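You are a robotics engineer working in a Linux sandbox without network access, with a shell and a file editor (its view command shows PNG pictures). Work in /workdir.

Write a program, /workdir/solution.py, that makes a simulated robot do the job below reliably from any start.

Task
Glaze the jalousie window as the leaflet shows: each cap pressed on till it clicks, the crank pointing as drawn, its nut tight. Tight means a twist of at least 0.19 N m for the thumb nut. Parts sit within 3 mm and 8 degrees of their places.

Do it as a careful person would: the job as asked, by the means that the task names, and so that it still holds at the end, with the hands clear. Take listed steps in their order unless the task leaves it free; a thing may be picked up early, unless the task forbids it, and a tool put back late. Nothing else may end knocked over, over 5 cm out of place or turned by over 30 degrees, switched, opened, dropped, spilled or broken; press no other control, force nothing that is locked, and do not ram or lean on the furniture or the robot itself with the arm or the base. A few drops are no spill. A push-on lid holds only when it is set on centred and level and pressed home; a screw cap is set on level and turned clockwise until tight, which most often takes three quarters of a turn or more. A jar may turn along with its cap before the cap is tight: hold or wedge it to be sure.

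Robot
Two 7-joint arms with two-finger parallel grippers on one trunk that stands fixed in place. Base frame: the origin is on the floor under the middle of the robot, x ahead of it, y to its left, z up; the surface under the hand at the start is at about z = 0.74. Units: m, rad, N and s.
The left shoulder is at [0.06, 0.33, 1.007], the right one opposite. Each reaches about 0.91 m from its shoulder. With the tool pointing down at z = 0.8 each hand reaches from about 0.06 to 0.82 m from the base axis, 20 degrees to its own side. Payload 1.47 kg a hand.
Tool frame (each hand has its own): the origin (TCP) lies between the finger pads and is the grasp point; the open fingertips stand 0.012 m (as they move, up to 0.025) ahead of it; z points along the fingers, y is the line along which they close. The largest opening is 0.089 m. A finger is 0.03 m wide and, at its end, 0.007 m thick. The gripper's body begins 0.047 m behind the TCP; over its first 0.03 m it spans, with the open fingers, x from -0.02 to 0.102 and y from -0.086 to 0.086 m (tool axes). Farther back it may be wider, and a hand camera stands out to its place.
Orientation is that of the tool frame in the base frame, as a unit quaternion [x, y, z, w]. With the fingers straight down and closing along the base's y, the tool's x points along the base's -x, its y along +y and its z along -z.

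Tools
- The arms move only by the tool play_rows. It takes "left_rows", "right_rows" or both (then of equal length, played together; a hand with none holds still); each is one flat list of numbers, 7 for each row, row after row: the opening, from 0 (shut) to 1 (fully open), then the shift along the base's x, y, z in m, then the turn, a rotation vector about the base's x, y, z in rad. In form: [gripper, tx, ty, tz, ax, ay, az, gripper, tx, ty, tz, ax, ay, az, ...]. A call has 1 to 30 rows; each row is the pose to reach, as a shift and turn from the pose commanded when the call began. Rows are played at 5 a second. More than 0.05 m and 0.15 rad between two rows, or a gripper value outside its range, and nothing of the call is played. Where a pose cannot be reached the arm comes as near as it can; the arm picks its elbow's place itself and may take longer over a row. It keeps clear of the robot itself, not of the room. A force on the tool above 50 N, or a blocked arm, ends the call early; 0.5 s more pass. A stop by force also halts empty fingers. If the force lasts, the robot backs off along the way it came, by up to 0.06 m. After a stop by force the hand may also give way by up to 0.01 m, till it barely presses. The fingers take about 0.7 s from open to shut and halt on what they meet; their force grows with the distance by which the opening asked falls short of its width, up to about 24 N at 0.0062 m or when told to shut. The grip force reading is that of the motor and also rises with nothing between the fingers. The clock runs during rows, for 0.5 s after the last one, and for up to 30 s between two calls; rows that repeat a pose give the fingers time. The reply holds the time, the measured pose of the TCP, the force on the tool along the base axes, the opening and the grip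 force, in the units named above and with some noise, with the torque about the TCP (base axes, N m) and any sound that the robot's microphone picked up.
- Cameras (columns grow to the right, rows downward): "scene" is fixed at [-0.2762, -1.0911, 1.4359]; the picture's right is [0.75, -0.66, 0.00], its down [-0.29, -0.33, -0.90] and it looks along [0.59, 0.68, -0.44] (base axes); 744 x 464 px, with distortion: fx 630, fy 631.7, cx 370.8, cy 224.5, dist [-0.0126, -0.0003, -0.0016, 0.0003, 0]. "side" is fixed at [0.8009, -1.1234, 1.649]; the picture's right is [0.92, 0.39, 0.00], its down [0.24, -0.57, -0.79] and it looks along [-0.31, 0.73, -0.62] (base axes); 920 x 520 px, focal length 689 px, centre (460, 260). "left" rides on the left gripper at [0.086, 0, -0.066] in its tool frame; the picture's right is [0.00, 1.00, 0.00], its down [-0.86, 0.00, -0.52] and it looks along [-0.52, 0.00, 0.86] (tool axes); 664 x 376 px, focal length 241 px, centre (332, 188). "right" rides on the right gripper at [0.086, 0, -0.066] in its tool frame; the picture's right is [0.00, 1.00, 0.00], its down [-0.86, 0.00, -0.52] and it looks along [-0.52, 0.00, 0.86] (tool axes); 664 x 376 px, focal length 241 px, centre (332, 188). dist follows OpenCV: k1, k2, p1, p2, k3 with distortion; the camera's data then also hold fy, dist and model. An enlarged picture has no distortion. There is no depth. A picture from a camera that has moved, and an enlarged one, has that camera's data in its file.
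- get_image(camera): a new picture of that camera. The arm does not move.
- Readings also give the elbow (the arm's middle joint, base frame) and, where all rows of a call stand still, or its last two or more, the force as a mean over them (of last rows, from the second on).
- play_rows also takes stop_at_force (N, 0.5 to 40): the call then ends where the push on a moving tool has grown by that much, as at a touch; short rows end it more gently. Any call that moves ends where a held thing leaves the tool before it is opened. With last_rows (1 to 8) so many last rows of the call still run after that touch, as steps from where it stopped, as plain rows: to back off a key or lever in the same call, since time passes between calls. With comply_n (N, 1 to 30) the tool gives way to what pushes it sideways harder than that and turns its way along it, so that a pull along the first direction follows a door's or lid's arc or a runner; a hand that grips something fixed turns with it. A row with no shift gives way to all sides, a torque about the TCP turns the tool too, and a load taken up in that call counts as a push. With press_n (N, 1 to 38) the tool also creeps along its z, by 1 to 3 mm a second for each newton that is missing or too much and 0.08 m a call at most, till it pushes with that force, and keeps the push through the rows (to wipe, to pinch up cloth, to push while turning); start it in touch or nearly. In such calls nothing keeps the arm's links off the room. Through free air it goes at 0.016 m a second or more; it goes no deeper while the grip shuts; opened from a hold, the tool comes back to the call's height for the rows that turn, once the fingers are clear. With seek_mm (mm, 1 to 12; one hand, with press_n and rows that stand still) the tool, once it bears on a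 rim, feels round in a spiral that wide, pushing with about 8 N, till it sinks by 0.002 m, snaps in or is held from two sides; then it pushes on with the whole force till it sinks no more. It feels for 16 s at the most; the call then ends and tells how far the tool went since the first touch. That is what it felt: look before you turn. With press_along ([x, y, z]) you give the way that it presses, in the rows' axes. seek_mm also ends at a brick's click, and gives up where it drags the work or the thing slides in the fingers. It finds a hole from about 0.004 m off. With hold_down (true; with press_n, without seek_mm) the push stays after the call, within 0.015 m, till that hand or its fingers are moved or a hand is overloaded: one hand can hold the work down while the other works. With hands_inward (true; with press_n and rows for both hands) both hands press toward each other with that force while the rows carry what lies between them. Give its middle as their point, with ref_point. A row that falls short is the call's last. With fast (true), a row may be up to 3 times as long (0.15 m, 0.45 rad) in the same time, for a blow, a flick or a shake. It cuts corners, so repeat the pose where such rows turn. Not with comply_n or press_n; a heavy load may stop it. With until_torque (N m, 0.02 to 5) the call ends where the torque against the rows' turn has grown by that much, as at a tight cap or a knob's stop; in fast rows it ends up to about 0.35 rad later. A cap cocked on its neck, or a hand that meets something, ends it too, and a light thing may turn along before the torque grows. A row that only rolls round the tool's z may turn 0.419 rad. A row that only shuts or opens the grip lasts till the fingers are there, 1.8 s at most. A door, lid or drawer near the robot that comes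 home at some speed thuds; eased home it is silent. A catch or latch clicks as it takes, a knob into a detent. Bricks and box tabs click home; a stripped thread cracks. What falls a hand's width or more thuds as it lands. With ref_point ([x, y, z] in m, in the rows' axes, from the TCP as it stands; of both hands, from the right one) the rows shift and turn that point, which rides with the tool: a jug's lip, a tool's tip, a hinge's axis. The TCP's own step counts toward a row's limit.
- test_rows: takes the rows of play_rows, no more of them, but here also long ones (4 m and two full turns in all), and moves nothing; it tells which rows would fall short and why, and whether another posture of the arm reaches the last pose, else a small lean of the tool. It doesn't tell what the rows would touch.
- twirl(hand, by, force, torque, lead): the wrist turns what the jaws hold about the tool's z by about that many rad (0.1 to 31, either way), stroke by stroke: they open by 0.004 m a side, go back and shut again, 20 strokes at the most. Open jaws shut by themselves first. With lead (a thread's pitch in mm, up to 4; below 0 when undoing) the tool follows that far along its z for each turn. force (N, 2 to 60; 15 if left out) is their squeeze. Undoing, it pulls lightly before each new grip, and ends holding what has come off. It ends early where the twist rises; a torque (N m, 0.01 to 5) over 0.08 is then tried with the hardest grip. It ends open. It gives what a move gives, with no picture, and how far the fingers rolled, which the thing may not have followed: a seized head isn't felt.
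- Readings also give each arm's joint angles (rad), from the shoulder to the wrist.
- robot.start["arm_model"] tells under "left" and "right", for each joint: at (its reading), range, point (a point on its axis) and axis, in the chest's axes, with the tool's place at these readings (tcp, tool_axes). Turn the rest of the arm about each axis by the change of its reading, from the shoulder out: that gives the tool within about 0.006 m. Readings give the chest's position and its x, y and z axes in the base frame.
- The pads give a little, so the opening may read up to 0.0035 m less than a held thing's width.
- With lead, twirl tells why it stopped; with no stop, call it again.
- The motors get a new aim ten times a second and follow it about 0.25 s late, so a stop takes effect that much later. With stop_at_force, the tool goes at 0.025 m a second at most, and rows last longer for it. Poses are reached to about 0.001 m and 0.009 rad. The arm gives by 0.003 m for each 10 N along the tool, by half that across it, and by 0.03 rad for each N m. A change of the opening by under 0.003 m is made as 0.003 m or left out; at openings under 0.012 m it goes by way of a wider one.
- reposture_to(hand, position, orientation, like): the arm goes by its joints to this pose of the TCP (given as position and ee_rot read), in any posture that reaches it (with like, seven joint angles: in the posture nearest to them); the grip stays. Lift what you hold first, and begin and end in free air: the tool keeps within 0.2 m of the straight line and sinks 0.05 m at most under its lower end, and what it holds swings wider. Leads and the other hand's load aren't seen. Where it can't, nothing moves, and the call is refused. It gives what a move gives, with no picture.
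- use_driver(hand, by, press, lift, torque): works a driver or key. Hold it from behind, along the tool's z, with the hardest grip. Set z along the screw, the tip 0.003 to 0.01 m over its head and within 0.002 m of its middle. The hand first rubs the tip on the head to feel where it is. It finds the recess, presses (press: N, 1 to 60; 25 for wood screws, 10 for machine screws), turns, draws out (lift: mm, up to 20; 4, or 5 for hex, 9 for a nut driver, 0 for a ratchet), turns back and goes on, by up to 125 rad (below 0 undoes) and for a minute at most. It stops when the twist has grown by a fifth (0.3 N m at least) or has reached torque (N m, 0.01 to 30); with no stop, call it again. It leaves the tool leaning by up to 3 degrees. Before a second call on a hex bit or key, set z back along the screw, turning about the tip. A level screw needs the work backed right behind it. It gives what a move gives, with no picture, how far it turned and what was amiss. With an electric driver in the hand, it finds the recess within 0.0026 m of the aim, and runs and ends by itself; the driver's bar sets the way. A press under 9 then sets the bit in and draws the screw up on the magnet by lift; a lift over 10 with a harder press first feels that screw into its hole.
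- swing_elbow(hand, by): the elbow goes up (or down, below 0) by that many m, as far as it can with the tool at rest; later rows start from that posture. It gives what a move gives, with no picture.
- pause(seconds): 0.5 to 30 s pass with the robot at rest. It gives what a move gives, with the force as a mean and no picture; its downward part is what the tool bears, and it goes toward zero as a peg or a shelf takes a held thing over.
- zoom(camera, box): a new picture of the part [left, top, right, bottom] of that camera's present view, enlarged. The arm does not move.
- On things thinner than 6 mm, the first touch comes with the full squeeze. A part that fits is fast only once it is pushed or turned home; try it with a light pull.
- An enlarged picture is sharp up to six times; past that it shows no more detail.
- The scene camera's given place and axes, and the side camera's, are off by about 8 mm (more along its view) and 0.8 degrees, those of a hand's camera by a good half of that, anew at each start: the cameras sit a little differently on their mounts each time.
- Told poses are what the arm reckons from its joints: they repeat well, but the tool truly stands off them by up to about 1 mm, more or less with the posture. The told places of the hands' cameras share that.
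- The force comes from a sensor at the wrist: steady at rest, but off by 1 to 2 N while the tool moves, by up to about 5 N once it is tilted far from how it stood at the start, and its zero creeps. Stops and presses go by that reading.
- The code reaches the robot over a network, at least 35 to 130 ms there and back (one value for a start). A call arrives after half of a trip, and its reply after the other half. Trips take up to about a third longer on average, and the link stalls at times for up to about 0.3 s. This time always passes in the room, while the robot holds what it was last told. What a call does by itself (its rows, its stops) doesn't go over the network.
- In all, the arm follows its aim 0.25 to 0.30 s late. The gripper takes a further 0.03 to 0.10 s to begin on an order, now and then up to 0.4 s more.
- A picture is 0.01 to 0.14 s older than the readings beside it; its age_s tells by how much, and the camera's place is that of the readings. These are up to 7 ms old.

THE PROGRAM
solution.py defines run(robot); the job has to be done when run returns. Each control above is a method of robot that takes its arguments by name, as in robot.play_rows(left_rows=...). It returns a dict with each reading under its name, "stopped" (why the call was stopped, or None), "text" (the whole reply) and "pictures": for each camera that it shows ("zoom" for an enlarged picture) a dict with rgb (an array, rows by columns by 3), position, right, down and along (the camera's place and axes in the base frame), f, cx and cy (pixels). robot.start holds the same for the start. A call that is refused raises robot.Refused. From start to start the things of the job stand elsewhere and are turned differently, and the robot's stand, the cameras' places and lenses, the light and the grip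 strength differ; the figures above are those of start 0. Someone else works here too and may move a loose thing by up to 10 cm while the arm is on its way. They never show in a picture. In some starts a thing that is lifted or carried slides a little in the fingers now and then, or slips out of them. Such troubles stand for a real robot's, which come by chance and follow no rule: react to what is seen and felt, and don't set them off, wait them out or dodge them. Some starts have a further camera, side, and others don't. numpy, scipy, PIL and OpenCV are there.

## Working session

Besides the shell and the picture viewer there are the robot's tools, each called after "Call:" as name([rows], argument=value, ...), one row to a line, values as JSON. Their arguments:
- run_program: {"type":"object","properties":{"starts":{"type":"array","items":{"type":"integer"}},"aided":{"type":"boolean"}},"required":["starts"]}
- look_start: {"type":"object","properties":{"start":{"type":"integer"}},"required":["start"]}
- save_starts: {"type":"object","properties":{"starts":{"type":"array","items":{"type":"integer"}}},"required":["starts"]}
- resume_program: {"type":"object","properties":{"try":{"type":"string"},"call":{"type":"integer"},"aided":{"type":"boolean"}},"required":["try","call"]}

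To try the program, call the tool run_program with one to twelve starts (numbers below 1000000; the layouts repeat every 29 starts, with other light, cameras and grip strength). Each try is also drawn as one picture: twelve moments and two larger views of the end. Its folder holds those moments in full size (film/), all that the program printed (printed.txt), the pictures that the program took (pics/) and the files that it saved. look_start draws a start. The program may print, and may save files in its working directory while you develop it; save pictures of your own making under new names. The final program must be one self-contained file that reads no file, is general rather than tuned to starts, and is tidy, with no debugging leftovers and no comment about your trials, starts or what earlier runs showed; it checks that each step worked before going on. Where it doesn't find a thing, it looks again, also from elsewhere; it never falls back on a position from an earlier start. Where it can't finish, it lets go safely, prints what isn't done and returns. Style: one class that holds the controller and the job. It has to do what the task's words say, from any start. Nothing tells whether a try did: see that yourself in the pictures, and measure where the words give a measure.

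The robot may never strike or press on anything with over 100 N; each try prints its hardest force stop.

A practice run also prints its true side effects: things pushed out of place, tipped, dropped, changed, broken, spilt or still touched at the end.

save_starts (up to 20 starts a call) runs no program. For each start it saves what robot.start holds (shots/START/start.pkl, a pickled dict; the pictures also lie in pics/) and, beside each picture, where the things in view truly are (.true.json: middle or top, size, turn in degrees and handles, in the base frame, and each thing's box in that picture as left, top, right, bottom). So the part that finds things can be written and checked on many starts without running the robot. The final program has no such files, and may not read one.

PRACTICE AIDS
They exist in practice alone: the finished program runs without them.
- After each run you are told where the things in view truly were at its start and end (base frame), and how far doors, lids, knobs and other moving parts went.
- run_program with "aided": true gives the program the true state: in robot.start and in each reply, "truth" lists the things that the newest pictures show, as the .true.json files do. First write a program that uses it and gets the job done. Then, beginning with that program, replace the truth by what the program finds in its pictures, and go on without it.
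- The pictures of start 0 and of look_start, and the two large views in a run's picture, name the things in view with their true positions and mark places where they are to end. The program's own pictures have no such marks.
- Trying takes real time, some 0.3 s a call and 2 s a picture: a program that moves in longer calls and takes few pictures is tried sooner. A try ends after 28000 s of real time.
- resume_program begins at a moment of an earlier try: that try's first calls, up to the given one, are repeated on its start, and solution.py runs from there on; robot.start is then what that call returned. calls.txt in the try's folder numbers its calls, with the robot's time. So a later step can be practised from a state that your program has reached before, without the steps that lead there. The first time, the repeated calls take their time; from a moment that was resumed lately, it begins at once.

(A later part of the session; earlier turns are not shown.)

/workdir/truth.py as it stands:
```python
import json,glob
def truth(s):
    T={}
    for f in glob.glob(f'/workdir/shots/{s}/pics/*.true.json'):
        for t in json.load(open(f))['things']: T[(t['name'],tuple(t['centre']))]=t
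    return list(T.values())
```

```bash
cd /workdir; cat src/d_plan.py src/e_ctrl.py
```

```text
# ---------------------------------------------------------------- room for the hand, and grasps

MARGINS = (0.0012, 0.0025, 0.005, 0.012)


@lru_cache(maxsize=None)
def hand_points(millimetres):
    """Points all over the hand at this opening, in the tool frame."""
    points = []
    for s in [*finger_solids(millimetres / 1000), *HAND_BODY]:
        front = max(s.top[:, 2].max(), s.bottom[:, 2].max())
        spacing = 0.004 if front > 0 else 0.006 if front > -0.04 else 0.011 if front > -0.17 else 0.02
        corners = np.array([s.bottom, s.top])[:, (0, 1, 3, 2)].reshape(2, 2, 2, 3)
        steps = [np.linspace(0, 1, 2 + int(np.linalg.norm(np.diff(corners, axis=a), axis=3).max() / spacing)) for a in range(3)]
        solid = np.einsum("ai,bj,ck,ijkd->abcd", *[np.c_[1 - t, t] for t in steps], corners)
        skin = np.ones(solid.shape[:3], bool)
        skin[1:-1, 1:-1, 1:-1] = False
        points.append(solid[skin])
    return np.vstack(points)


def relief_cells(points):
    return np.clip(np.round((points[:, :2] + (0.1, 1.0)) * 1000), 0, (1399, 1999)).astype(np.int32)


def make_relief(solids, table):
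    """Height maps (millimetres) of the solids on the table, grown by each of the margins."""
    maps = np.full((len(MARGINS), 1400, 2000), int(1000 * table), np.int16)
    for corners in sorted((np.vstack([s.bottom, s.top]) for s in solids), key=lambda c: c[:, 2].max()):
        hull = cv2.convexHull(relief_cells(corners)[:, ::-1].copy())
        for heights, margin in zip(maps, MARGINS):
            top = int(1000 * (corners[:, 2].max() + margin))
            cv2.fillConvexPoly(heights, hull, top)
            cv2.polylines(heights, [hull], True, top, int(2000 * margin))
    return maps


def room(relief, points):
    """How many of the margins the points keep from all that is under them: 0 where they would touch."""
    rows, columns = relief_cells(points).T
    return int((relief[:, rows, columns] <= 1000 * points[:, 2]).all(1).sum())


def hand_room(relief, tool, opening):
    return room(relief, apply(tool, hand_points(round(1000 * opening))))


def grasp(spot, heading, skew, pitch, slide, floor, width, across, cost):
    """Fingers round the spot that far along a part, their lowest corner at floor; skew turns the part as they shut."""
    axes = upright(0, pitch)
    tips = np.array([slide + 0.013 * pitch, 0, floor + 0.015 * abs(np.sin(pitch))])
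    local = pose(tips - tip_of(width) * axes[:, 2], axes)
    return Record(tool=flat(spot, 0, 0, heading + skew) @ local, held=inverse(flat(spot, 0, 0, heading) @ local),
                  pitch=pitch, slide=slide, width=width, across=across, cost=cost)


@lru_cache(maxsize=None)
def grasps(kind):
    """All ways to take a small part, best first."""
    found = []
    for pitch, slide in product(np.array([-20, -10, 0, 10, 20, 30, 40, 50]) * DEG, (0, -0.004, 0.004, -0.008, 0.008)):
        cost = abs(pitch - (0 if kind == "nut" else 20 * DEG)) * 3 + (slide / 0.006) ** 2 + 2 * (pitch > 45 * DEG)
        if kind == "cap":
            for face, skew in product(range(4), np.array([0, -12, 12, -24, 24, -33, 33]) * DEG):
                width, other = (0.02, 0.023) if face % 2 == 0 else (0.023, 0.02)
                found.append(grasp(0, face * 90 * DEG, skew, pitch, slide, 0.0035, width,
                                   width * np.cos(skew) + other * abs(np.sin(skew)), cost + 0.6 * (face % 2) + 5 * abs(skew)))
        elif kind == "nut":
            found += [grasp(0, h * 15 * DEG, 0, pitch, slide, 0.0035, 0.025, 0.025, cost) for h in range(24)]
        else:
            if slide == 0:
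                for x, heading, skew in product((0, 0.012, 0.024, 0.036), (0, np.pi), np.array([0, -10, 10]) * DEG):
                    width = 0.024 - 0.13 * max(0, x - 0.012)
                    found.append(grasp(x, heading, skew, pitch, 0, 0.0025, width, width + 0.04 * abs(skew),
                                       cost + 60 * x + 5 * abs(skew)))
            found += [grasp(0.062, h * 30 * DEG, 0, pitch, slide, 0.015, 0.015, 0.015, cost + 4) for h in range(12)]
    return sorted(found, key=lambda g: g.cost)


# ---------------------------------------------------------------- the controller and the job

class Trouble(Exception):
    """A step went wrong in a way that the step itself cannot mend."""


class Slip(Trouble):
    """A part has left the fingers."""


class Glazier:
    def __init__(self, robot):
        self.robot = robot
        self.reading = robot.start
        self.grip = {hand: 1.0 for hand in SIDE}
        self.mount_error = {hand: np.zeros(6) for hand in SIDE}
        chest = np.array(robot.start["chest position"])
        self.shoulder = {hand: chest + robot.start["arm_model"][hand]["point"][1] for hand in SIDE}
        self.table = TABLE
        self.frame = self.leaflet = self.holder = None
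        self.loose = []         # the small parts that lie on the table
        self.racked = []        # the slats that stand in the holder
        self.fitted = []        # all that is on the window
        self.clicks = 0         # how many clicks the microphone has picked up
        self.load = {}          # for each hand that holds a part: that part, with its place in the tool frame

    # ------------------------------------------------------------ readings and moves

    def tool(self, hand):
        return pose(self.reading[hand + "_position"], Rotation.from_quat(self.reading[hand + "_ee_rot"]).as_matrix())

    def opening(self, hand):
        return self.reading[hand + "_grip_width"]

    def holds(self, hand):
        return self.opening(hand) > max(0.002, self.load[hand].width - 0.008)

    def wrist_roll(self, hand, tool):
        """Roughly what the last joint reads at this pose."""
        away = tool[:3, 3] - 0.2 * tool[:3, 2] - self.shoulder[hand]
        return wrap(SIDE[hand] * (lean_and_spin(tool[:3, :3])[1] - np.arctan2(away[1], away[0])) - np.pi)

    def stretch(self, hand, tool):
        """The least distance from the shoulder to the wrist at this pose."""
        away = tool[:3, 3] - 0.247 * tool[:3, 2] - self.shoulder[hand]
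        along = away @ tool[:3, 2]
        return np.hypot(along, np.sqrt(max(0, away @ away - along ** 2)) - 0.076)

    def reaches(self, hand, tool):
        """Whether the hand gets to this pose, coming down from the height at which it travels."""
        above = raised(tool, max(0, self.table + TRAVEL_HEIGHT - tool[2, 3]))
        return (max(self.stretch(hand, tool), self.stretch(hand, above)) < ARM_STRETCH
                and abs(self.wrist_roll(hand, tool)) < 2.6)

    def within_reach(self, hand, tool):
        """This pose, drawn toward the shoulder as far as the arm needs."""
        while self.stretch(hand, tool) > ARM_STRETCH - 0.02:
            tool = shift(*0.01 * unit(self.shoulder[hand] - tool[:3, 3])[:2]) @ tool
        return tool

    def rows_to(self, hand, goals, step=0.045, swing=0.14):
        """The poses, one a row, that lead through goals without winding the wrist past its stop."""
        here, poses = self.tool(hand), []
        joint = self.reading[hand + "_joint angles"][6]
        roll = joint + wrap(self.wrist_roll(hand, here) - joint)
        for goal in goals:
            (lean0, spin0), (lean1, spin1) = lean_and_spin(here[:3, :3]), lean_and_spin(goal[:3, :3])
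            spin = wrap(spin1 - spin0)
            goal_roll = roll + wrap(self.wrist_roll(hand, goal) - roll)
            if abs(spin) > 0.3 or abs(goal_roll) > 2.9:
                goal_roll = self.wrist_roll(hand, goal)
                spin += 2 * np.pi * np.round((SIDE[hand] * (goal_roll - roll) - spin) / (2 * np.pi))
            way = goal[:3, 3] - here[:3, 3]
            count = 1 + int(max(np.linalg.norm(way) / step, (abs(spin) + np.linalg.norm(lean1 - lean0)) / swing))
            for part in np.arange(1, count + 1) / count:
                poses.append(pose(here[:3, 3] + part * way, turn(*lean0 + part * (lean1 - lean0))
                                  @ turn(z=spin0 + part * spin) @ FINGERS_DOWN))
            here, roll = goal, goal_roll
        return poses

    def play(self, hand, poses, **options):
        """Plays poses as rows from where the tool stands; returns why the call stopped, or None."""
        here, turned, rows = self.tool(hand), np.zeros(3), []
        for p in poses:
            short = rotation_between(here, p)
            turned = min((short, short - 2 * np.pi * unit(short)), key=lambda t: np.linalg.norm(t - turned))
            rows.append([self.grip[hand], *(p[:3, 3] - here[:3, 3]), *turned])
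        self.reading = self.robot.play_rows(**{hand + "_rows": np.ravel(rows).tolist()}, **options)
        self.clicks += any(line.startswith("heard") and "snap" in line for line in self.reading["text"].splitlines())
        if hand in self.load and ("left the tool" in (self.reading["stopped"] or "") or not self.holds(hand)):
            raise Slip(f"the {self.load.pop(hand).kind} slipped from the fingers")
        return self.reading["stopped"]

    def move(self, hand, *goals, step=0.045, brisk=False):
        """Moves through goals in free air."""
        poses = self.rows_to(hand, goals, *((0.055, 0.25) if brisk else (step,)))
        while poses:
            count = 1
            while count < min(30, len(poses)) and np.linalg.norm(rotation_between(self.tool(hand), poses[count])) < 2.9:
                count += 1
            if self.play(hand, poses[:count], fast=brisk) or distance(self.tool(hand), poses[count - 1]) > 0.012:
                raise Trouble(f"the {hand} hand did not get through: {self.reading['stopped'] or 'out of reach'}")
            poses = poses[count:]

    def settle(self, hand, goal):
        """Moves to a nearby goal and takes up what the arm leaves of the way."""
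        for _ in range(3):
            self.move(hand, goal, step=0.025)
            if distance(self.tool(hand), goal) < 0.0007 and np.linalg.norm(rotation_between(self.tool(hand), goal)) < 0.006:
                break

    def feel(self, hand, goal, force, step=0.004, **options):
        """Moves straight toward goal till the push has grown by force; returns whether it has."""
        poses = self.rows_to(hand, [goal], max(step, distance(self.tool(hand), goal) / 29))
        return bool(self.play(hand, poses, stop_at_force=force, **options))

    def set_grip(self, hand, opening):
        self.grip[hand] = float(np.clip(opening / WIDEST, 0, 1))
        self.play(hand, [self.tool(hand)])

    def travel(self, hand, goal):
        """Goes up, across over everything on the table, and down to goal."""
        here, relief = self.tool(hand), self.relief()
        glass = hand in self.load and self.load[hand].kind == "slat"
        for level in self.table + TRAVEL_HEIGHT + 0.08 * glass + np.arange(5) * 0.04:
            up, over = (raised(p, max(0, level - p[2, 3])) for p in (here, goal))
            across = self.rows_to(hand, [up, over])[len(self.rows_to(hand, [up])):-1]
            if all(hand_room(relief, p, self.grip[hand] * WIDEST) == len(MARGINS) for p in across):
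                break
        self.move(hand, *([up, up] if up[2, 3] > here[2, 3] + 0.01 else []), over,
                  *([over, goal] if over[2, 3] > goal[2, 3] else []), brisk=not glass)

    def make_way(self, hand):
        """Takes the hand back to its own side."""
        rest = pose((0.36, SIDE[hand] * 0.52, self.table + 0.33), upright(0, 20 * DEG))
        if distance(self.tool(hand), rest) > 0.05:
            self.travel(hand, rest)

    # ------------------------------------------------------------ cameras

    def look(self, hand, points=None):
        """A picture of the hand's camera, enlarged round points if they are given."""
        size = np.array([664, 376])
        box = [0, 0, *size]
        if points is not None:
            camera = self.tool(hand) @ CAMERA_MOUNT @ twist(self.mount_error[hand])
            pixels = project(Record(camera=camera, f=241.4, centre=size / 2), points)
            half = size / 2 * np.clip((np.ptp(pixels, axis=0) / size).max(), 1 / 6, 1)
            middle = np.clip((pixels.max(0) + pixels.min(0)) / 2, half, size - half)
            box = [*(middle - half), *(middle + half)]
        if box[2] - box[0] > 640:
            picture = self.robot.get_image(camera=hand)["pictures"][hand]
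        else:
            picture = self.robot.zoom(camera=hand, box=[round(float(b), 1) for b in box])["pictures"]["zoom"]
        return make_view(picture, self.mount_error[hand], self.opening(hand))

    def look_at(self, hand, kind, place, around=0.012):
        corners = apply(place, SHAPES[kind].points)
        return self.look(hand, np.vstack([corners + offset for offset in grid([around, around, 0], 2)]))

    def look_down(self, hand, x, y, height):
        """A picture from straight above this point of the table, or from as near to there as the arm gets."""
        axes = upright(0, CAMERA_SLANT)
        self.travel(hand, self.within_reach(hand, pose((x, y, self.table + height) - axes @ CAMERA_MOUNT[:3, 3], axes)))
        return self.look(hand)

    # ------------------------------------------------------------ what stands where

    def solids(self, without=None):
        """All that is known to stand on the table."""
        solids = [] if self.frame is None else moved(self.frame, FRAME_BULK)
        solids += [] if self.leaflet is None else moved(self.leaflet, LEAFLET)
        solids += [] if self.holder is None else moved(self.holder, [HOLDER])
        for part in self.loose + self.racked + self.fitted:
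            solids += [] if part is without else moved(part.place, SHAPES[part.kind].solids)
        return solids

    def relief(self, without=None):
        return make_relief(self.solids(without), self.table)

    def calibrate_camera(self, hand):
        """Finds the camera's mount from pictures of the fingers, wide open and nearly shut."""
        views = []
        for opening, sides in ((0.035, [(-1, 1)]), (WIDEST, [(-1,), (1,)])):
            self.set_grip(hand, opening)
            self.reading = self.robot.pause(seconds=0.5)
            for side in sides:
                corners = [(x, s * (opening / 2 + y), tip_of(opening) + z)
                           for s, x, y, z in product(side, (-0.02, 0.02), (-0.004, 0.024), (0.004, -0.055))]
                views.append(self.look(hand, apply(self.tool(hand), corners)))
        result = calibrate(views)
        if result.merit < 0.25:
            raise Trouble(f"the {hand} camera does not show its fingers well")
        self.mount_error[hand] = result.mount_error
        return views

    def find_window(self):
        """Calibrates both cameras and finds the frame and the leaflet."""
        fingers, wide = {}, {}
        for hand, y in (("left", 0.45), ("right", -0.05)):
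            self.look_down(hand, 0.55, y, 0.47)
            fingers[hand], wide[hand] = self.calibrate_camera(hand), self.look(hand)
        frame = find_frame(list(wide.values()), self.table).place
        for hand, x, y in (("left", 0.02, 0.24), ("right", 0.06, -0.1)):
            view = self.look_down(hand, *apply(frame, (x, y, 0))[:2], 0.42)
            found = fit([view], FRAME, frame, [0.01, 0.01, 0.005, 0, 0, 0.03], (0.014, 0.006, 0.003),
                        tries=grid([0.008, 0.008, 0.006, 0, 0, 0.025], 5))
            if found.merit < 0.18:
                raise Trouble("the window frame is not in sight")
            result = calibrate(fingers[hand], [wide[hand], view], found.place, self.mount_error[hand])
            self.mount_error[hand], frame = result.mount_error, result.frame
            if hand == "left":
                self.make_way(hand)
        self.frame, self.table = frame, frame[2, 3]
        leaflet = find_leaflet(view, frame)
        self.leaflet = leaflet.place if leaflet.merit > 0.5 else frame @ shift(0.2)

    def find_slats(self):
        """Finds the holder and the slats that still stand in it."""
        offsets = [y for y in HOLDER_SLOTS if y not in [part.offset for part in self.fitted if part.kind == "slat"]]
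        guess = self.frame @ shift(0.04, 0.38) if self.holder is None else self.holder
        for height in (0.46, 0.40, 0.43, 0.37):
            view = self.look_down("left", *guess[:2, 3] + (0.02, 0), height)
            holder = find_holder(view, self.frame, offsets)
            centred, guess = distance(holder.place, guess) < 0.05, holder.place
            if centred and holder.merit > 0.3:
                self.holder, self.racked = holder.place, []
                for offset in offsets:
                    place = holder.place @ shift(0, offset, SLAT_REST)
                    self.racked.append(Record(kind="slat", place=place, offset=offset, colour=slat_colour(view, place)))
                return
        raise Trouble("the slats are not in sight")

    def sight_frame(self, views, near):
        """The frame's place as these pictures show it, true above all round the pose near."""
        others = [s for part in self.racked + self.fitted for s in moved(part.place, SHAPES[part.kind].solids)]
        for hand, part in self.load.items():
            others += moved(self.tool(hand) @ part.held, SHAPES[part.kind].solids)
        frame = fit(views, FRAME, self.frame, [0.003, 0.003, 0.002, 0.004, 0.004, 0.004], (0.006, 0.003, 0.0015), others,
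                    grid([0.003, 0.003, 0.002, 0, 0, 0], 5), near)
        return frame.place if frame.merit > 0.15 and frame.seen > 150 else self.frame

    def scan(self, hand, view):
        """Adds the small parts that this picture shows and that are not known yet."""
        correction = self.frame @ inverse(self.sight_frame([view], self.frame))
        view.camera = correction @ view.camera
        spots = spot_parts(view, self.table, outline(view, [*self.solids(), *view.screens], 1))
        for kind, guesses in spots:
            screens = self.solids()
            u, v = np.round(project(view, apply(guesses[0], (0, 0, 0.013)))).astype(int)
            if self.count(kind) < WANTED[kind] and not outline(view, screens, 1)[v, u]:
                close = self.look_at(hand, kind, guesses[0], 0.02)
                close.camera = correction @ close.camera
                best = max((fit_lying(close, kind, guess, screens) for guess in guesses), key=lambda f: f.merit)
                if is_part(close, kind, best, screens):
                    self.loose.append(Record(kind=kind, place=flat(*best.place[:2, 3], self.table, yaw_of(best.place))))

    def count(self, kind):
        return sum(part.kind == kind for part in [*self.loose, *self.racked, *self.fitted, *self.load.values()])

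    def survey(self):
        """Looks over the table, from one place after another, till all the small parts are found."""
        for x, y in ((0, -0.05), (0.04, -0.4), (0.17, -0.14), (-0.12, -0.2), (0.06, -0.16), (-0.06, 0.08), (0.19, -0.3)):
            if all(self.count(kind) == number for kind, number in WANTED.items()):
                return
            self.make_way("left")
            self.grip["right"] = 1.0
            self.scan("right", self.look_down("right", *apply(self.frame, (x, y, 0))[:2], 0.4))
```

```bash
cd /workdir; sed -n 1,270p src/f_job.py
```

```text
    # ------------------------------------------------------------ planning

    def seat_room(self, hand, held, width, seats, relief):
        """Of these places for a held part, the one that leaves the hand most room, and that room."""
        tools = [seat @ inverse(held) for seat in seats]
        rooms = [hand_room(relief, tool, width + 0.008) if self.reaches(hand, tool) else 0 for tool in tools]
        return seats[int(np.argmax(rooms))], max(rooms)

    def plan_grasp(self, hand, part, relief, suits=lambda g: True, limit=np.inf):
        """The best grasp, cheaper than limit, that the hand reaches, has room for, and that suits what follows."""
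        best = None
        if np.linalg.norm(part.place[:3, 3] - self.shoulder[hand]) > 0.97:
            return None
        for g in grasps(part.kind):
            if g.cost >= limit:
                break
            tool = part.place @ g.tool
            if not (self.reaches(hand, tool) and suits(g)):
                continue
            for gap, penalty in ((0.007, 0), (0.004, 1), (0.0025, 3)):
                cost = g.cost + penalty + 0.1 * abs(self.wrist_roll(hand, tool)) + (np.inf, 9, 3, 0.7, 0)[
                    hand_room(relief, tool, g.across + 2 * gap)]
                if cost < limit:
                    best, limit = Record(hand=hand, part=part, grasp=g, opening=g.across + 2 * gap, cost=cost), cost
        return best

    def suiting(self, hand, kind, seats, relief):
        """A test of whether a grasp lets the hand put the part on one of the seats."""
        known = {}

        def suits(g):
            if kind == "nut" and (g.pitch or g.slide) or g.pitch > 45 * DEG or abs(g.slide) > 0.005 or g.width < 0.018:
                return False
            key = g.held.round(4).tobytes()
            if key not in known:
                known[key] = self.seat_room(hand, g.held, g.width, seats, relief)[1] >= 2
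            return known[key]
        return suits

    def plan_direct(self, parts, seats):
        """The best way to take one of the parts so that it can go straight to one of the seats, or None."""
        best = None
        for part in parts:
            relief = self.relief(part)
            for hand in ("right", "left"):
                best = self.plan_grasp(hand, part, relief, self.suiting(hand, part.kind, seats, relief),
                                       np.inf if best is None else best.cost - 0.3) or best
        return best

    def plan_any(self, parts):
        plans = [self.plan_grasp(hand, part, self.relief(part)) for part in parts for hand in SIDE]
        return min(filter(None, plans), key=lambda p: p.cost + (p.hand == "left"), default=None)

    def free_place(self, hand, part, seats=None):
        """A place on the open table where the hand can set its part down and, with seats, take it up for them."""
        relief = self.relief()
        size = 0.042 if part.kind == "crank" else 0.014
        patch = grid([1, 1, 0], 9) * (size + 0.022)
        patch = patch[np.linalg.norm(patch, axis=1) <= size + 0.0221] + 0.002 * UP
        spots = sorted(product(np.arange(-0.13, 0.2, 0.015), np.arange(-0.55, -0.25, 0.015)),
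                       key=lambda s: np.hypot(s[0] + 0.04, s[1] + 0.2))
        for x, y in spots:
            middle = self.frame @ shift(x, y)
            if x - size < -0.15 or room(relief, apply(middle, patch)) == 0:
                continue
            for yaw in np.array([0, 180, 30, -150, -30, 150, 60, -120, 90, -90, -60, 120]) * DEG:
                place = middle @ flat(0, 0, 0, yaw) @ shift(-0.029 * (part.kind == "crank"))
                if self.seat_room(hand, part.held, part.width, [place], relief)[1] >= 3:
                    there = Record(kind=part.kind, place=place)
                    if seats is None or any(self.plan_grasp(h, there, relief, self.suiting(h, part.kind, seats, relief), 3.5)
                                            for h in SIDE):
                        return place
        raise Trouble(f"there is no free place for the {part.kind}")

    # ------------------------------------------------------------ taking and setting down

    def forget(self, part):
        for parts in (self.loose, self.racked, self.fitted):
            parts[:] = [p for p in parts if p is not part]

    def take(self, plan):
        """Checks that the part still lies there, grips it and lifts it clear."""
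        hand, part, g = plan.hand, plan.part, plan.grasp
        self.make_way(OTHER[hand])
        self.grip[hand] = plan.opening / WIDEST
        screens, relief, tool = self.solids(part), self.relief(part), part.place @ g.tool
        points = apply(part.place, SHAPES[part.kind].points)
        points = points[points[:, 2] > self.table + 0.01]
        overhead = upright(0, CAMERA_SLANT)
        overhead = self.within_reach(hand, pose(points.mean(0) + 0.27 * UP - overhead @ CAMERA_MOUNT[:3, 3], overhead))
        hovers = [p for p in (raised(tool, h) for h in (0.035, 0.06, 0.09, 0.12, 0.16)) if hand_room(relief, p, plan.opening) >= 3]
        clear = [p for p in hovers if blocked(points, (p @ CAMERA_MOUNT)[:3, 3], screens).mean() < 0.2]
        self.travel(hand, clear[0] if clear else overhead)
        view = self.look_at(hand, part.kind, part.place)
        found = fit_lying(view, part.kind, part.place, screens, 0.005)
        if not is_part(view, part.kind, found, screens) or distance(found.place, part.place) > 0.005:
            self.forget(part)
            raise Trouble(f"a {part.kind} is no longer where it lay")
        tool = found.place @ g.tool
        if not clear:
            self.travel(hand, raised(tool, 0.16))
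        near = 0.022 if hand_room(relief, tool, plan.opening) >= 3 else self.tool(hand)[2, 3] - tool[2, 3]
        self.settle(hand, raised(tool, near))
        self.forget(part)
        if self.feel(hand, tool, 5) and self.tool(hand)[2, 3] > tool[2, 3] + 0.003:
            raise Trouble(f"the fingers touched something on the way down to a {part.kind}")
        held = inverse(self.tool(hand)) @ tool @ g.held
        self.set_grip(hand, 0)
        if not g.width - 0.005 < self.opening(hand) < g.width + 0.005:
            self.set_grip(hand, plan.opening)
            raise Trouble(f"the fingers did not shut on the {part.kind}")
        held[1, 3] = g.held[1, 3]
        self.load[hand] = Record(kind=part.kind, held=held, width=g.width, troubles=0)
        self.move(hand, raised(self.tool(hand), max(0.03, near)))

    def check_load(self, hand, view):
        """Measures how the small part sits between the fingers."""
        part, tool = self.load[hand], self.tool(hand)
        place = tool @ part.held
        view.screens = moved(tool, finger_solids(part.width, -0.0008))
        pads = tool @ shift(z=tip_of(part.width) - 0.006)
        shape = SHAPES[part.kind]
        shape = Record(**{**vars(shape), "crease": shape.crease & (part.kind != "cap")})
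        sigmas = {"cap": [0.002, 0.0005, 0.002, 0.004, 0.04, 0.004], "crank": [0.002, 0.0005, 0.002, 0.015, 0.04, 0.03],
                  "nut": [0.002, 0.00005, 0.001, 0.005, 0.03, 0]}[part.kind]
        found = fit([view], shape, place, sigmas, (0.005, 0.002, 0.001, 0.0006),
                    tries=grid([0.004, 0, 0.004, 0, 0.15, 0], 7), pivot=pads)
        if found.merit < 0.15:
            raise Trouble(f"the {part.kind} does not sit in the fingers as it should")
        part.held = inverse(tool) @ found.place

    def let_go(self, hand, rise, gap=0.005):
        """Opens the fingers by gap on each side and rises; returns the part, placed as it was last held."""
        part = self.load.pop(hand)
        part.place = self.tool(hand) @ part.held
        self.set_grip(hand, part.width + 2 * gap)
        self.move(hand, raised(self.tool(hand), rise))
        return part

    def set_down(self, hand, seats=None):
        """Puts the small part in the hand on the open table."""
        part = self.load[hand]
        place = self.free_place(hand, part, seats)
        self.travel(hand, raised(place, 0.03) @ inverse(part.held))
        self.check_load(hand, self.look_at(hand, part.kind, self.tool(hand) @ part.held, 0.008))
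        self.move(hand, raised(place, 0.008) @ inverse(part.held))
        self.feel(hand, raised(place, -0.003) @ inverse(part.held), 2.5, 0.0015)
        self.let_go(hand, 0.04)
        self.loose.append(Record(kind=part.kind, place=place))

    def in_frame(self, part):
        return (abs(apply(inverse(self.frame), part.place[:3, 3])[:2]) < FRAME_HALF).all()

    def clear_frame(self):
        """Moves the small parts that lie within the frame out of it, since the slats would shut them in."""
        while any(map(self.in_frame, self.loose)):
            plan = self.plan_any([part for part in self.loose if self.in_frame(part)])
            if plan is None:
                raise Trouble("a part in the frame is out of the fingers' reach")
            self.take(plan)
            self.set_down(plan.hand)

    # ------------------------------------------------------------ slats

    def take_slat(self, colour, seat):
        """Lifts a slat of this colour out of the holder with the left hand, gripped so that it can go on to seat."""
        slat = next(s for s in self.racked if s.colour == colour)
        for pitch in np.arange(20, 46, 5) * DEG:
            g = grasp(0, 0, 0, pitch, 0, SLAT_HEIGHT - 0.032, 0.006, 0.006, 0)
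            if all(self.stretch("left", raised(p, 0.14) @ g.tool) < ARM_STRETCH - 0.005 for p in (slat.place, seat)):
                break
        self.grip["left"] = 0.026 / WIDEST
        self.travel("left", raised(slat.place, 0.11) @ g.tool)
        view = self.look("left")
        found = fit([view], SHAPES["slat"], slat.place, [0.004, 0.004, 0.0005, 0.01, 0.002, 0.02], (0.006, 0.003, 0.0015),
                    self.solids(slat), grid([0.005, 0.004, 0, 0, 0, 0.02], 5), slat.place @ shift(z=SLAT_HEIGHT))
        if found.merit < 0.25 or distance(found.place, slat.place) > 0.008 or slat_colour(view, found.place) != colour:
            raise Trouble(f"the {colour} slat is no longer where it stood")
        place = flat(*apply(found.place, (0, 0, SLAT_HEIGHT))[:2], slat.place[2, 3], yaw_of(found.place))
        self.settle("left", raised(place, 0.04) @ g.tool)
        if self.feel("left", place @ g.tool, 5):
            raise Trouble("the fingers touched something on the way down to a slat")
        self.set_grip("left", 0)
        if not 0.002 < self.opening("left") < 0.009:
            self.set_grip("left", 0.026)
            raise Trouble("the fingers did not shut on the slat")
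        self.forget(slat)
        self.load["left"] = Record(kind="slat", held=g.held, width=0.006, offset=slat.offset, troubles=0)
        self.move("left", raised(self.tool("left"), 0.05), step=0.015)

    def slat_from_side(self, place, loose):
        """Where the right camera, from the side, sees a slat relative to the frame; None if it is not about at place."""
        view = self.look("right", apply(place, list(product((-0.135, 0.135), (0,), (-0.03, 0.11)))))
        view.screens += moved(self.tool("left"), [*finger_solids(self.opening("left"), 0.003), *HAND_BODY])
        frame = self.sight_frame([view], place)
        guess = frame @ inverse(self.frame) @ place
        found = fit([view], SHAPES["slat"], guess, [loose, 0.001, loose, 0.005, 10 * loose, 0.005], (2 * loose, 0.005, 0.002),
                    moved(frame, FRAME_BULK), grid([1.5 * loose, 0, 1.5 * loose, 0, 10 * loose, 0], 9), guess @ shift(z=0.085))
        return inverse(frame) @ found.place if found.merit > 0.2 else None

    def line_up_slat(self, slot):
        """Brings the slat over its slot by both cameras; returns the frame's place as the left hand finds it."""
        slat, over = self.load["left"], shift(0, SLOTS[slot], CLIP_TOP)
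        self.travel("left", self.frame @ raised(over, 0.04) @ inverse(slat.held))
        frame = self.sight_frame([self.look("left")], self.frame @ over)
        for loose, height in ((0.012, 0.012), (0.003, 0.005)):
            seen = self.slat_from_side(self.tool("left") @ slat.held, loose)
            if seen is None:
                raise Trouble("the slat does not sit in the fingers as it should")
            known = inverse(frame) @ self.tool("left") @ slat.held
            known[:3, :3] = known[:3, :3] @ turn(y=rotation_between(known, seen)[1])
            known[(0, 2), 3] = seen[(0, 2), 3]
            slat.held = inverse(self.tool("left")) @ frame @ known
            self.settle("left", frame @ raised(over, height) @ inverse(slat.held))
        return frame

    def fit_slat(self, slot):
        """Takes a slat to its slot and lowers it into the clips, with the right camera watching from the side."""
        seat = shift(0, SLOTS[slot], SLAT_SEAT)
        axes = turn(x=40 * DEG) @ upright(0, CAMERA_SLANT)
        if self.tool("left")[1, 3] < (self.frame @ seat)[1, 3] - 0.01:
            self.make_way("left")
        self.grip["right"] = 1.0
        self.travel("right", self.frame @ pose((0, SLOTS[slot] - 0.33, 0.33) - axes @ CAMERA_MOUNT[:3, 3], axes))
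        if "left" not in self.load:
            self.take_slat(SLAT_COLOURS[slot], self.frame @ seat)
        frame, slat = self.line_up_slat(slot), self.load["left"]
        self.feel_in(frame @ seat, slat)
        self.load.pop("left", None)
        self.fitted.append(Record(kind="slat", place=self.frame @ seat, offset=slat.offset))
        self.set_grip("left", 0.022)
        self.move("left", raised(self.tool("left"), 0.08))
        self.slat_from_side(self.frame @ seat, 0.003)

    def feel_in(self, seat, slat):
        """Lowers the slat into the clips' mouths and on down their channels, till it stands."""
        mouth = CLIP_TOP - SLAT_SEAT
        try:
            for height, force, step in ((mouth - 0.012, 5, 0.002), (0.008, 12, 0.005), (-0.006, 5, 0.0015)):
                if self.lower("left", seat, height, force, step) > max(height + 0.003, 0.004):
                    raise Trouble("the slat does not go down its slot")
        except Slip:
            if (self.tool("left") @ slat.held)[2, 3] > seat[2, 3] + mouth:
                raise

    # ------------------------------------------------------------ caps, crank and nut

    def fetch(self, kind, seats):
        """Takes a part so that it can go on one of the seats, setting it down anew first if need be; returns the hand."""
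        for hand in self.load:
            return hand
        for _ in range(3):
            parts = [part for part in self.loose if part.kind == kind]
            plan = self.plan_direct(parts, seats)
            direct = plan is not None
            plan = plan or self.plan_any(parts)
            if plan is None:
                raise Trouble(f"no {kind} is in sight and in reach")
            self.take(plan)
            if direct:
                return plan.hand
            self.set_down(plan.hand, seats)
        raise Trouble(f"the {kind} cannot be gripped the right way")

    def aim(self, hand, seats, shape, mount, top):
        """Holds the part beside the shape that stands at mount, top high, and measures both; returns its seat."""
        part, relief = self.load[hand], self.relief()
        seat = self.seat_room(hand, part.held, part.width, seats, relief)[0]
        over = raised(seat, self.table + top + 0.012 - seat[2, 3]) @ inverse(part.held)
```

```bash
cd /workdir; sed -n 271,520p src/f_job.py
```

```text
        points = apply(mount, shape.points)
        tip = np.array([*seat[:2, 3], self.table + top])

        def hidden(tool):
            screens = moved(tool @ part.held, SHAPES[part.kind].solids) + moved(tool, finger_solids(part.width))
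            return (blocked(points[points[:, 2] > tip[2] - 0.02], (tool @ CAMERA_MOUNT)[:3, 3], screens).mean().round(1)
                    + (hand_room(relief, tool, part.width) < 3))

        self.travel(hand, min((shift(*x * unit(over[:2, 0]) + y * over[:2, 1]) @ over
                               for x, y in ((-0.026, 0), (-0.015, 0.024), (-0.015, -0.024), (0, 0))), key=hidden))
        frame = self.sight_frame([self.look(hand)], pose(tip))
        corners = apply(self.tool(hand) @ part.held, SHAPES[part.kind].points)
        view = self.look(hand, np.vstack([corners, *(tip + grid([0.018, 0.018, 0], 2))]))
        self.check_load(hand, view)
        screens = [s for p in self.fitted for s in moved(frame @ inverse(self.frame) @ p.place, SHAPES[p.kind].solids)]
        screens += moved(self.tool(hand) @ part.held, SHAPES[part.kind].solids)
        found = fit([view], shape, frame @ inverse(self.frame) @ mount, [0.001, 0.001, 0.0003, 0.002, 0.002, 0.002],
                    (0.002, 0.001, 0.0006), screens, pivot=pose(tip))
        if found.merit < 0.15:
            raise Trouble(f"the place for the {part.kind} does not look as it should")
        return found.place @ inverse(mount) @ seat

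    def lower(self, hand, seat, height, force, step=0.001):
        """Lowers the held part toward this height over its seat, till it bears; returns the height that it got to."""
        held = self.load[hand].held
        self.feel(hand, raised(seat, height) @ inverse(held), force, step)
        return (self.tool(hand) @ held)[2, 3] - seat[2, 3]

    def slip_over(self, hand, seat, rim):
        """Gets the held part past a rim that high over its seat, feeling round if it bears on it; returns the seat."""
        for x, y in ((0, 0), (1, 0), (-1, 0), (0, 1), (0, -1), (1, 1), (-1, 1), (-1, -1), (1, -1)):
            tried = shift(0.0014 * x, 0.0014 * y) @ seat
            self.settle(hand, raised(tried, rim + 0.003) @ inverse(self.load[hand].held))
            if self.lower(hand, tried, rim - 0.005, 3) < rim - 0.0035:
                return tried
            self.move(hand, raised(self.tool(hand), 0.004))
        raise Trouble(f"the {self.load[hand].kind} does not go on")

    def fitted_at(self, kind, place):
        return next((part for part in self.fitted if part.kind == kind and distance(part.place, place) < 0.01), None)

    def leave(self, hand, place, **notes):
        """Lets go of the held part on the window and takes the hand off it."""
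        part = self.load.pop(hand)
        self.fitted.append(Record(kind=part.kind, place=place, hand=hand, tool=self.tool(hand), **notes))
        self.set_grip(hand, part.width + 0.01)
        self.move(hand, raised(self.tool(hand), 0.035))
        return self.fitted[-1]

    def confirm(self, part):
        """Looks whether a part is on the window where it was left; returns its place."""
        hand, over = part.hand, raised(part.tool, 0.035)
        if distance(self.tool(hand), over) > 0.005:
            self.make_way(OTHER[hand])
            self.travel(hand, over)
        view = self.look_at(hand, part.kind, part.place)
        screens = [s for p in self.fitted if p is not part and p.kind != "slat" for s in moved(p.place, SHAPES[p.kind].solids)]
        found = fit([view], SHAPES[part.kind], part.place, [0.002, 0.002, 0.004, 0.05, 0.08, 0.05 * (part.kind != "nut")],
                    (0.005, 0.002, 0.001), screens, grid([0.002, 0.002, 0.006, 0, 0.1 * (part.kind == "crank"), 0], 5))
        if found.merit < 0.22:
            self.forget(part)
            raise Trouble(f"the {part.kind} is not where it was put")
        return found.place

    def press_home(self, cap):
        """Presses a cap down with the tips of the shut fingers."""
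        hand, relief = cap.hand, self.relief(cap)
        top = apply(cap.place, (0, 0, CAP_HEIGHT))
        for pitch, heading in product(np.arange(0, 41, 10) * DEG, np.array([0, 45, -45, 90, -90]) * DEG):
            axes = upright(heading, pitch)
            tool = pose(top - axes @ (-0.013 * (pitch > 0), 0, tip_of(0)), axes)
            if self.reaches(hand, tool) and hand_room(relief, raised(tool, 0.002), 0) >= 2:
                self.grip[hand] = 0.0
                self.travel(hand, raised(tool, 0.01))
                self.feel(hand, raised(tool, -0.025), 26, 0.0012)
                self.move(hand, raised(self.tool(hand), 0.03))
                self.set_grip(hand, 0.03)
                return

    def fit_cap(self, side, slot):
        """Sets a cap on its clip and presses it till it clicks."""
        mount = self.frame @ shift(0, SLOTS[slot])
        place = mount @ shift(side * CLIP_X, 0, CAP_SEAT)
        cap = self.fitted_at("cap", place)
        if cap is None:
            seats = [place, place @ flat(0, 0, 0, np.pi)]
            hand = self.fetch("cap", seats)
            seat = self.aim(hand, seats, CLIPS[side], mount, CLIP_TOP)
            clicks = self.clicks
            self.lower(hand, self.slip_over(hand, seat, CLIP_TOP - CAP_SEAT), -0.018, 15)
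            cap = self.leave(hand, place, clicks_before=clicks)
        self.confirm(cap)
        if self.clicks == cap.clicks_before:
            self.press_home(cap)
            self.confirm(cap)
        if self.clicks == cap.clicks_before:
            raise Trouble("the cap has not clicked")

    def fit_crank(self):
        """Sets the crank on the spindle's hexagon, pointing as drawn."""
        place = self.frame @ flat(*SPINDLE, CRANK_SEAT, CRANK_YAW)
        crank = self.fitted_at("crank", place)
        if crank is None:
            hand = self.fetch("crank", [place])
            seat = self.slip_over(hand, self.aim(hand, [place], STEM, self.frame, SPINDLE_TOP), SPINDLE_TOP - CRANK_SEAT)
            self.lower(hand, seat, HEXAGON_TOP - CRANK_SEAT + 0.002, 3, 0.003)
            if self.lower(hand, seat, -0.005, 5) > 0.003:
                self.play(hand, [self.tool(hand)] * 5, press_n=10, seek_mm=2, press_along=[0, 0, -1])
                if self.lower(hand, seat, -0.005, 5) > 0.003:
                    raise Trouble("the crank does not go down on the hexagon")
            crank = self.leave(hand, place)
        self.confirm(crank)

    def roll(self, hand, point, angle, step=0.41, sink=0.0, **options):
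        """Turns the upright tool clockwise with its TCP at point, sinking by sink; returns why it stopped."""
        start, count = flat(*point, lean_and_spin(self.tool(hand)[:3, :3])[1]), int(abs(angle) / step) + 1
        return self.play(hand, [start @ flat(0, 0, -sink * part, -angle * part) @ pose(axes=FINGERS_DOWN)
                                for part in np.arange(1, count + 1) / count], **options)

    def new_hold(self, hand, point, joint):
        """Opens the fingers round the nut, rolls back till the wrist is at this angle, and shuts them again."""
        self.set_grip(hand, 0.034)
        self.roll(hand, point, joint + SIDE[hand] * self.reading[hand + "_joint angles"][6])
        if np.linalg.norm(self.tool(hand)[:3, 3] - point) > 0.0007:
            self.roll(hand, point, 0)
        self.set_grip(hand, 0)
        if abs(self.opening(hand) - 0.024) > 0.004:
            raise Trouble("the fingers did not shut on the nut")

    def twist_felt(self, hand, readings):
        """The mean torque with which the tool is held back from turning clockwise."""
        return np.mean([self.robot.pause(seconds=0.5)[hand + "_ft_torque"][2] for _ in range(readings)])

    def run_nut_down(self, hand, point):
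        """Turns the nut down, stroke by stroke, till it bears on the crank; returns where the TCP then is."""
        for _ in range(20):
            self.new_hold(hand, point, -2.2)
            sink = THREAD_PITCH * 4.4 / (2 * np.pi)
            if self.roll(hand, point, 4.4, sink=sink, until_torque=0.08):
                return point
            point = point - min(sink, point[2] - self.table - NUT_SEAT - 0.027) * UP
        raise Trouble("the nut turns without coming tight")

    def tighten_nut(self, hand, point):
        """Turns the nut on in small steps till the twist is enough; returns the highest twist that was measured."""
        highest = 0.0
        for _ in range(8):
            self.set_grip(hand, 0.034)
            zero = self.twist_felt(hand, 4)
            self.new_hold(hand, point, 0)
            for _ in range(14):
                self.roll(hand, point, 0.05, 0.03)
                print("     ", round(self.reading[hand + "_ft_torque"][2] - zero, 2), self.reading[hand + "_force"], self.opening(hand))
                if self.reading[hand + "_ft_torque"][2] - zero > max(highest, NUT_TIGHT):
                    highest = max(highest, self.twist_felt(hand, 3) - zero)
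                    print("  twist", round(highest, 3), round(zero, 3))
                if highest > NUT_AIM:
                    return highest
        return highest

    def fit_nut(self):
        """Sets the nut on the spindle and turns it down till it is tight."""
        seats = [self.frame @ flat(*SPINDLE, NUT_SEAT, k * 30 * DEG) for k in range(12)]
        nut = self.fitted_at("nut", seats[0])
        if nut is None:
            hand = self.fetch("nut", seats)
            seat = self.slip_over(hand, self.aim(hand, seats, STEM, self.frame, SPINDLE_TOP), SPINDLE_TOP - NUT_SEAT)
            self.lower(hand, seat, 0, 3)
            del self.load[hand]
            nut = Record(kind="nut", place=seat, hand=hand, tool=self.tool(hand))
            self.fitted.append(nut)
        else:
            hand, self.grip[nut.hand] = nut.hand, 0.036 / WIDEST
            self.confirm(nut)
            self.feel(hand, nut.tool, 4)
        point = self.run_nut_down(hand, np.array([*nut.place[:2, 3], self.tool(hand)[2, 3]]))
        truth(self, hand, "nut", "crank")
        twist_reached = self.tighten_nut(hand, point)
        self.set_grip(hand, 0.036)
        nut.tool = self.tool(hand)
        self.move(hand, raised(nut.tool, 0.035))
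        truth(self, hand, "nut", "crank")
        if self.confirm(nut)[2, 3] > nut.place[2, 3] + 0.004 or twist_reached < NUT_TIGHT + 0.015:
            raise Trouble(f"the nut is not tight, at {twist_reached:.2f} N m")

    # ------------------------------------------------------------ the job

    def recover(self):
        """After trouble: raises the hands, and gives up a hold that has failed twice."""
        for hand in SIDE:
            if hand not in self.load and self.opening(hand) < 0.002:
                self.set_grip(hand, 0.02)
            height = self.table + TRAVEL_HEIGHT - self.tool(hand)[2, 3]
            if height > 0.005:
                self.feel(hand, raised(self.tool(hand), height), 20, 0.01)
        for hand in sorted(set(SIDE) - set(self.load), key=lambda h: -SIDE[h] * self.tool(h)[1, 3]):
            if SIDE[hand] * (self.tool(hand)[1, 3] - self.tool(OTHER[hand])[1, 3]) < 0.3:
                self.make_way(hand)
        for hand, part in list(self.load.items()):
            part.troubles += 1
            if part.troubles > 1 and part.kind != "slat":
                self.set_down(hand)

    def take_stock(self):
        """Looks for whatever is not known."""
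        if self.frame is None:
            self.find_window()
        if not self.load:
            if self.count("slat") < len(SLOTS):
                self.find_slats()
            self.survey()

    def attempt(self, task, step):
        """Does a step, anew after trouble; returns whether it is done."""
        for tried in range(6):
            try:
                if tried:
                    self.recover()
                self.take_stock()
                step()
                return True
            except (Trouble, self.robot.Refused) as trouble:
                print(f"{task}: {trouble}")
        return False

    def glaze(self):
        steps = [("clearing the frame", self.clear_frame)]
        steps += [(f"slat {slot + 1}", partial(self.fit_slat, slot)) for slot in range(len(SLOTS))]
        steps += [(f"{'far' if side > 0 else 'near'} cap {slot + 1}", partial(self.fit_cap, side, slot))
                  for side in CAP_SIDES for slot in range(len(SLOTS))]
        steps += [("the crank", self.fit_crank), ("the thumb nut", self.fit_nut)]
        while steps and self.attempt(*steps[0]):
            steps.pop(0)
        for hand in SIDE:
            self.make_way(hand)
        print("Not done: " + ", ".join(task for task, _ in steps) if steps else "The window is glazed.")
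```

```bash
cd /workdir; cat hooks.py; cat lg sm off.py; cat e5.py; cat t5.py
```

```text
# ================= development hooks
import os,time,pickle,sys,traceback
np.set_printoptions(precision=1,suppress=True,linewidth=200)
DEV=Record(n=0,t0=time.time(),views=[],g=None,calls=0,verbose=False)
def mm(T): return np.r_[T[:3,3]*1e3,Rotation.from_matrix(T[:3,:3]).as_rotvec()/DEG].round(1)
def dump(v): return dict(rgb=cv2.imencode('.png',v.rgb)[1],told=v.told,camera=v.camera,f=v.f,centre=v.centre,opening=v.opening)
def show(v,items,tag):
    im=(255*(v.rgb[...,::-1]/255.)**.7).astype('uint8').copy()
    for m,T,*scr in items:
        for u in project(v,apply(T,m.points[visible(v,m,T,*scr)])): cv2.circle(im,tuple((u*16).astype(int)),12,(0,0,255),-1,cv2.LINE_AA,4)
    cv2.putText(im,tag,(4,16),0,.55,(255,255,0),2);DEV.n+=1;os.makedirs('fit',exist_ok=True);cv2.imwrite(f'fit/{DEV.n:03d}.jpg',im);return DEV.n
class Spy:
    def __init__(s,r): s.r=r;s.start=r.start;s.Refused=r.Refused
    def __getattr__(s,n):
        def call(**k):
            o=getattr(s.r,n)(**k);DEV.calls+=1
            if n not in('zoom','get_image'):
                snd=[l for l in o['text'].split('\n') if any(w in l.lower() for w in('sound','click','thud','heard','crack','short'))]
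                if o.get('stopped') or snd or DEV.verbose or n=='twirl': print(f'   [{DEV.calls}] t={o.get("t")} {n}',{a:b for a,b in k.items() if 'rows' not in a},'STOP' if o.get('stopped') else '',o.get('stopped') or '',(o['text'] if DEV.verbose>1 or n=='twirl' else snd))
            return o
        return call
_is_part=is_part
def is_part(v,kind,f,scr):
    r=_is_part(v,kind,f,scr);n=show(v,[(SHAPES[kind],f.place,scr)],f'{kind} {r} m{f.merit:.2f} g{getattr(f,"grey",-1):.2f} n{f.seen}')
    print(f'   part#{n} {kind} {r} m{f.merit:.2f} g{getattr(f,"grey",-1):.2f} n{f.seen}',mm(f.place)[[0,1,2,5]]);return r
def save(g,name):
    pickle.dump({k:v for k,v in vars(g).items() if k not in('robot','reading')},open(f'{name}.pkl','wb'))
    print(f'== {name}: call {DEV.calls} t={g.reading["t"]:.0f} real={time.time()-DEV.t0:.0f}',flush=True)
def load(robot,f):
    g=Glazier.__new__(Glazier);vars(g).update(pickle.load(open(f,'rb')));g.robot=Spy(robot);g.reading=robot.start;return g

_LOG=open('log.txt','w')
_print=print
def print(*a,**k): _print(*a,file=_LOG,flush=True)
_fit=fit
def fit(views,shape,place,sigmas,reaches,screens=(),tries=None,pivot=None):
    r=_fit(views,shape,place,sigmas,reaches,screens,tries,pivot);who=sys._getframe(1).f_code.co_name
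    if who not in('fit_lying','<genexpr>'):
        P=place if pivot is None else pivot
        n=show(views[-1],[(shape,r.place,screens)],f'{who} m{r.merit:.2f} n{r.seen}')
        print(f'   fit#{n} [{DEV.calls}] {who} m{r.merit:.2f} n{r.seen} d',mm(inverse(P)@r.place@inverse(place)@P))
        pickle.dump(dict(views=[dump(v) for v in views],place=place,found=r.place,pivot=pivot,screens=list(screens),vscreens=[v.screens for v in views]),open(f'fit/{n:03d}.pkl','wb'))
    return r
def desc(p):
    g=p.grasp;T=p.part.place@g.tool;return f"{p.part.kind} at {mm(p.part.place)[[0,1,5]]} {p.hand} cost {p.cost:.1f} pitch {g.pitch/DEG:.0f} slide {g.slide*1e3:.0f} w {g.width*1e3:.0f} open {p.opening*1e3:.0f} head {wrap(lean_and_spin(T[:3,:3])[1]+np.pi)/DEG:.0f}"
_take=Glazier.take
def take(s,plan):
    print(f' take [{DEV.calls}]',desc(plan));_take(s,plan);print('   lifted t=',s.reading['t'],round(s.opening(plan.hand)*1e3,1),s.reading[plan.hand+'_grasp_force'],s.reading[plan.hand+'_force'])
Glazier.take=take
def guarded(f):
    def run(robot):
        try: f(robot)
        except Exception: print(traceback.format_exc());_print(traceback.format_exc()[-300:])
        _print('real',round(time.time()-DEV.t0))
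    return run
def truth(g,hand,*names):
    for t in g.robot.get_image(camera=hand).get('truth') or []:
        if any(n in t['name'] for n in names): print('   truth',t['name'],t['centre'],'yaw',t['yaw'],'tilt',t['tilt'],t['foot_top_z'])
_attempt=Glazier.attempt
def attempt(s,task,step):
    r=_attempt(s,task,step);save(s,task.replace(' ','_'));return r
Glazier.attempt=attempt
DEV.truth=None
_lower=Glazier.lower
def lower(s,hand,seat,height,force,step=.001):
    r=_lower(s,hand,seat,height,force,step)
    if s.load[hand].kind!='slat' or height<0 or r>height+.002: print(f'   [{DEV.calls}] lower to {height*1e3:.1f} f{force} -> {r*1e3:.1f}',mm(inverse(seat)@s.tool(hand)@s.load[hand].held),s.reading[hand+'_force'],'STOP' if s.reading['stopped'] else '')
    return r
Glazier.lower=lower
#!/bin/bash
# last log, shortened
d=${1:-$(ls -d /workdir/runs/* | tail -1)}; [ -d "$d" ] || d=$(ls -d /workdir/runs/$1* | tail -1)
sed -e 's/stopped in row \([0-9]*\) ([a-z]* hand): the force on the tool changed by as much as was asked.*got/row \1 force/' -e "s/'stop_at_force'/f/" -e 's/play_rows //' -e 's/  */ /g' -e 's/\[ /[/g' $d/log.txt | cut -c1-${W:-200}
#!/bin/bash
# summary of all logs of a run
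for d in /workdir/runs/$1_*; do echo "### $(basename $d)  $(grep '^==' $d/log.txt | tail -1)"; grep -E '^[A-Za-z]|left the tool|thud|crack|50 N|^  twist' $d/log.txt | sed -e 's/; the commanded pose is now the measured one//' -e 's/  */ /g' | cut -c1-${W:-170}; done
import sys,os,pickle
os.chdir('/tmp');exec(open('/workdir/solution.py').read());os.chdir('/workdir')
print=_print
class R:
    Refused=RuntimeError
def state(f,start=0):
    r=R();r.start=pickle.load(open(f'/workdir/shots/{start}/start.pkl','rb'));return load(r,f)
@guarded
def run(robot):
    g=Glazier(Spy(robot));g.find_window();g.survey();save(g,'survey')
    for kind in ('nut','cap','crank'):
        p=[p for p in g.loose if p.kind==kind and g.in_frame(p)][0];relief=g.relief(p);h='right'
        top=apply(p.place,(0.01*(kind=='crank'),0,dict(nut=.0138,cap=CAP_HEIGHT,crank=.012)[kind]));way=np.r_[-np.sign(top[:2]-g.frame[:2,3]),0]*.015
        best=None
        for pitch,head in product(np.arange(0,41,10)*DEG,np.arange(0,360,15)*DEG):
            axes=upright(head,pitch);tool=pose(top-axes@(-.013*(pitch>0),0,tip_of(0)),axes)
            if g.reaches(h,tool):
                r=min(hand_room(relief,shift(*way*k)@tool,0) for k in(0,.5,1))
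                if best is None or r>best[0]: best=(r,tool,pitch/DEG,head/DEG)
        print(kind,best[0],best[2:],mm(p.place));tool=best[1]
        g.grip[h]=0;g.travel(h,raised(tool,.05));truth(g,h,kind) if kind!='cap' else 0
        v=g.look_at(h,kind,p.place);f=fit_lying(v,kind,p.place,g.solids(p));print('before',mm(f.place),f.merit)
        g.settle(h,raised(tool,.008));g.feel(h,raised(tool,-.004),2,.0015);T=g.tool(h);print(mm(inverse(tool)@T))
        for k in range(3):
            T=g.tool(h);g.play(h,[shift(*way*j/9)@T for j in range(4)],press_n=4,press_along=[0,0,-1]);print(g.reading[h+'_force'],mm(g.tool(h))[:3])
        g.move(h,raised(g.tool(h),.04));truth(g,h,kind) if kind!='cap' else 0
        v=g.look_at(h,kind,p.place,.03)
        f=max((fit_lying(v,kind,shift(*way*k)@p.place,g.solids(p)) for k in(0,.5,1)),key=lambda f:f.merit);print('after',mm(f.place),f.merit);p.place=f.place
import glob,pickle,time,sys
for f in sorted(glob.glob('/workdir/src/[a-f]_*.py')): pass
exec(''.join(open(f).read() for f in sorted(glob.glob('/workdir/src/[a-f]_*.py'))))
from truth import truth
np.set_printoptions(precision=3,suppress=True,linewidth=200)
K=pickle.load(open('K.pkl','rb'))
NAME={'clip cap':'cap','thumb nut':'nut','window crank':'crank'}
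LF={0:(.2229,.0142,-3.5),1:(.283,-.021,2.9),4:(.2566,.055,-5),7:(.279,.016,8.5),11:(.279,-.068,2.6),14:(.239,.035,2.6)}
def desc(p):
    if p is None: return 'NONE'
    g=p.grasp;T=p.part.place@g.tool;return f"{p.hand} cost {p.cost:.1f} pitch {g.pitch/DEG:.0f} slide {g.slide*1e3:.0f} w {g.width*1e3:.0f} across {g.across*1e3:.0f} open {p.opening*1e3:.0f} head {wrap(lean_and_spin(T[:3,:3])[1]+np.pi)/DEG:.0f}"
if __name__=='__main__':
  for s in K:
    st=pickle.load(open(f'shots/{s}/start.pkl','rb'));g=Glazier(Record(start=st));F=K[s][1].copy();F[2,3]=.74;g.frame=F;g.leaflet=F@flat(LF[s][0],LF[s][1],0,LF[s][2]*DEG)
    for t in truth(s):
        if t['name'] in NAME:
            k=NAME[t['name']];g.loose.append(Record(kind=k,place=flat(*t['centre'][:2],.74,(t['yaw']+(90 if k=='cap' else 0))*DEG)@shift(-.028*(k=='crank'))))
    print('layout',s)
    for p in g.loose:
        t0=time.time();pl=g.plan_any([p])
        if pl is None or pl.cost>1.5: print('  ',p.kind,(inverse(F)@p.place)[:2,3],desc(pl),round(time.time()-t0,2))
    g.fitted=[Record(kind='slat',place=F@shift(0,y,SLAT_SEAT)) for y in SLOTS]
    g.loose=[p for p in g.loose if (abs((inverse(F)@p.place)[:2,3])>FRAME_HALF).any()]
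    o=[];t0=time.time()
    for side in CAP_SIDES:
        for y in SLOTS:
            seat=F@shift(side*CLIP_X,y,CAP_SEAT);pl=g.plan_direct([p for p in g.loose if p.kind=='cap'],[seat,seat@flat(0,0,0,np.pi)])
            o.append('-' if pl is None else f'{pl.hand[0]}{pl.grasp.pitch/DEG:.0f}/{pl.grasp.width*1e3:.0f}/{pl.cost:.1f}')
    print('   clips',o,round(time.time()-t0,1))
```

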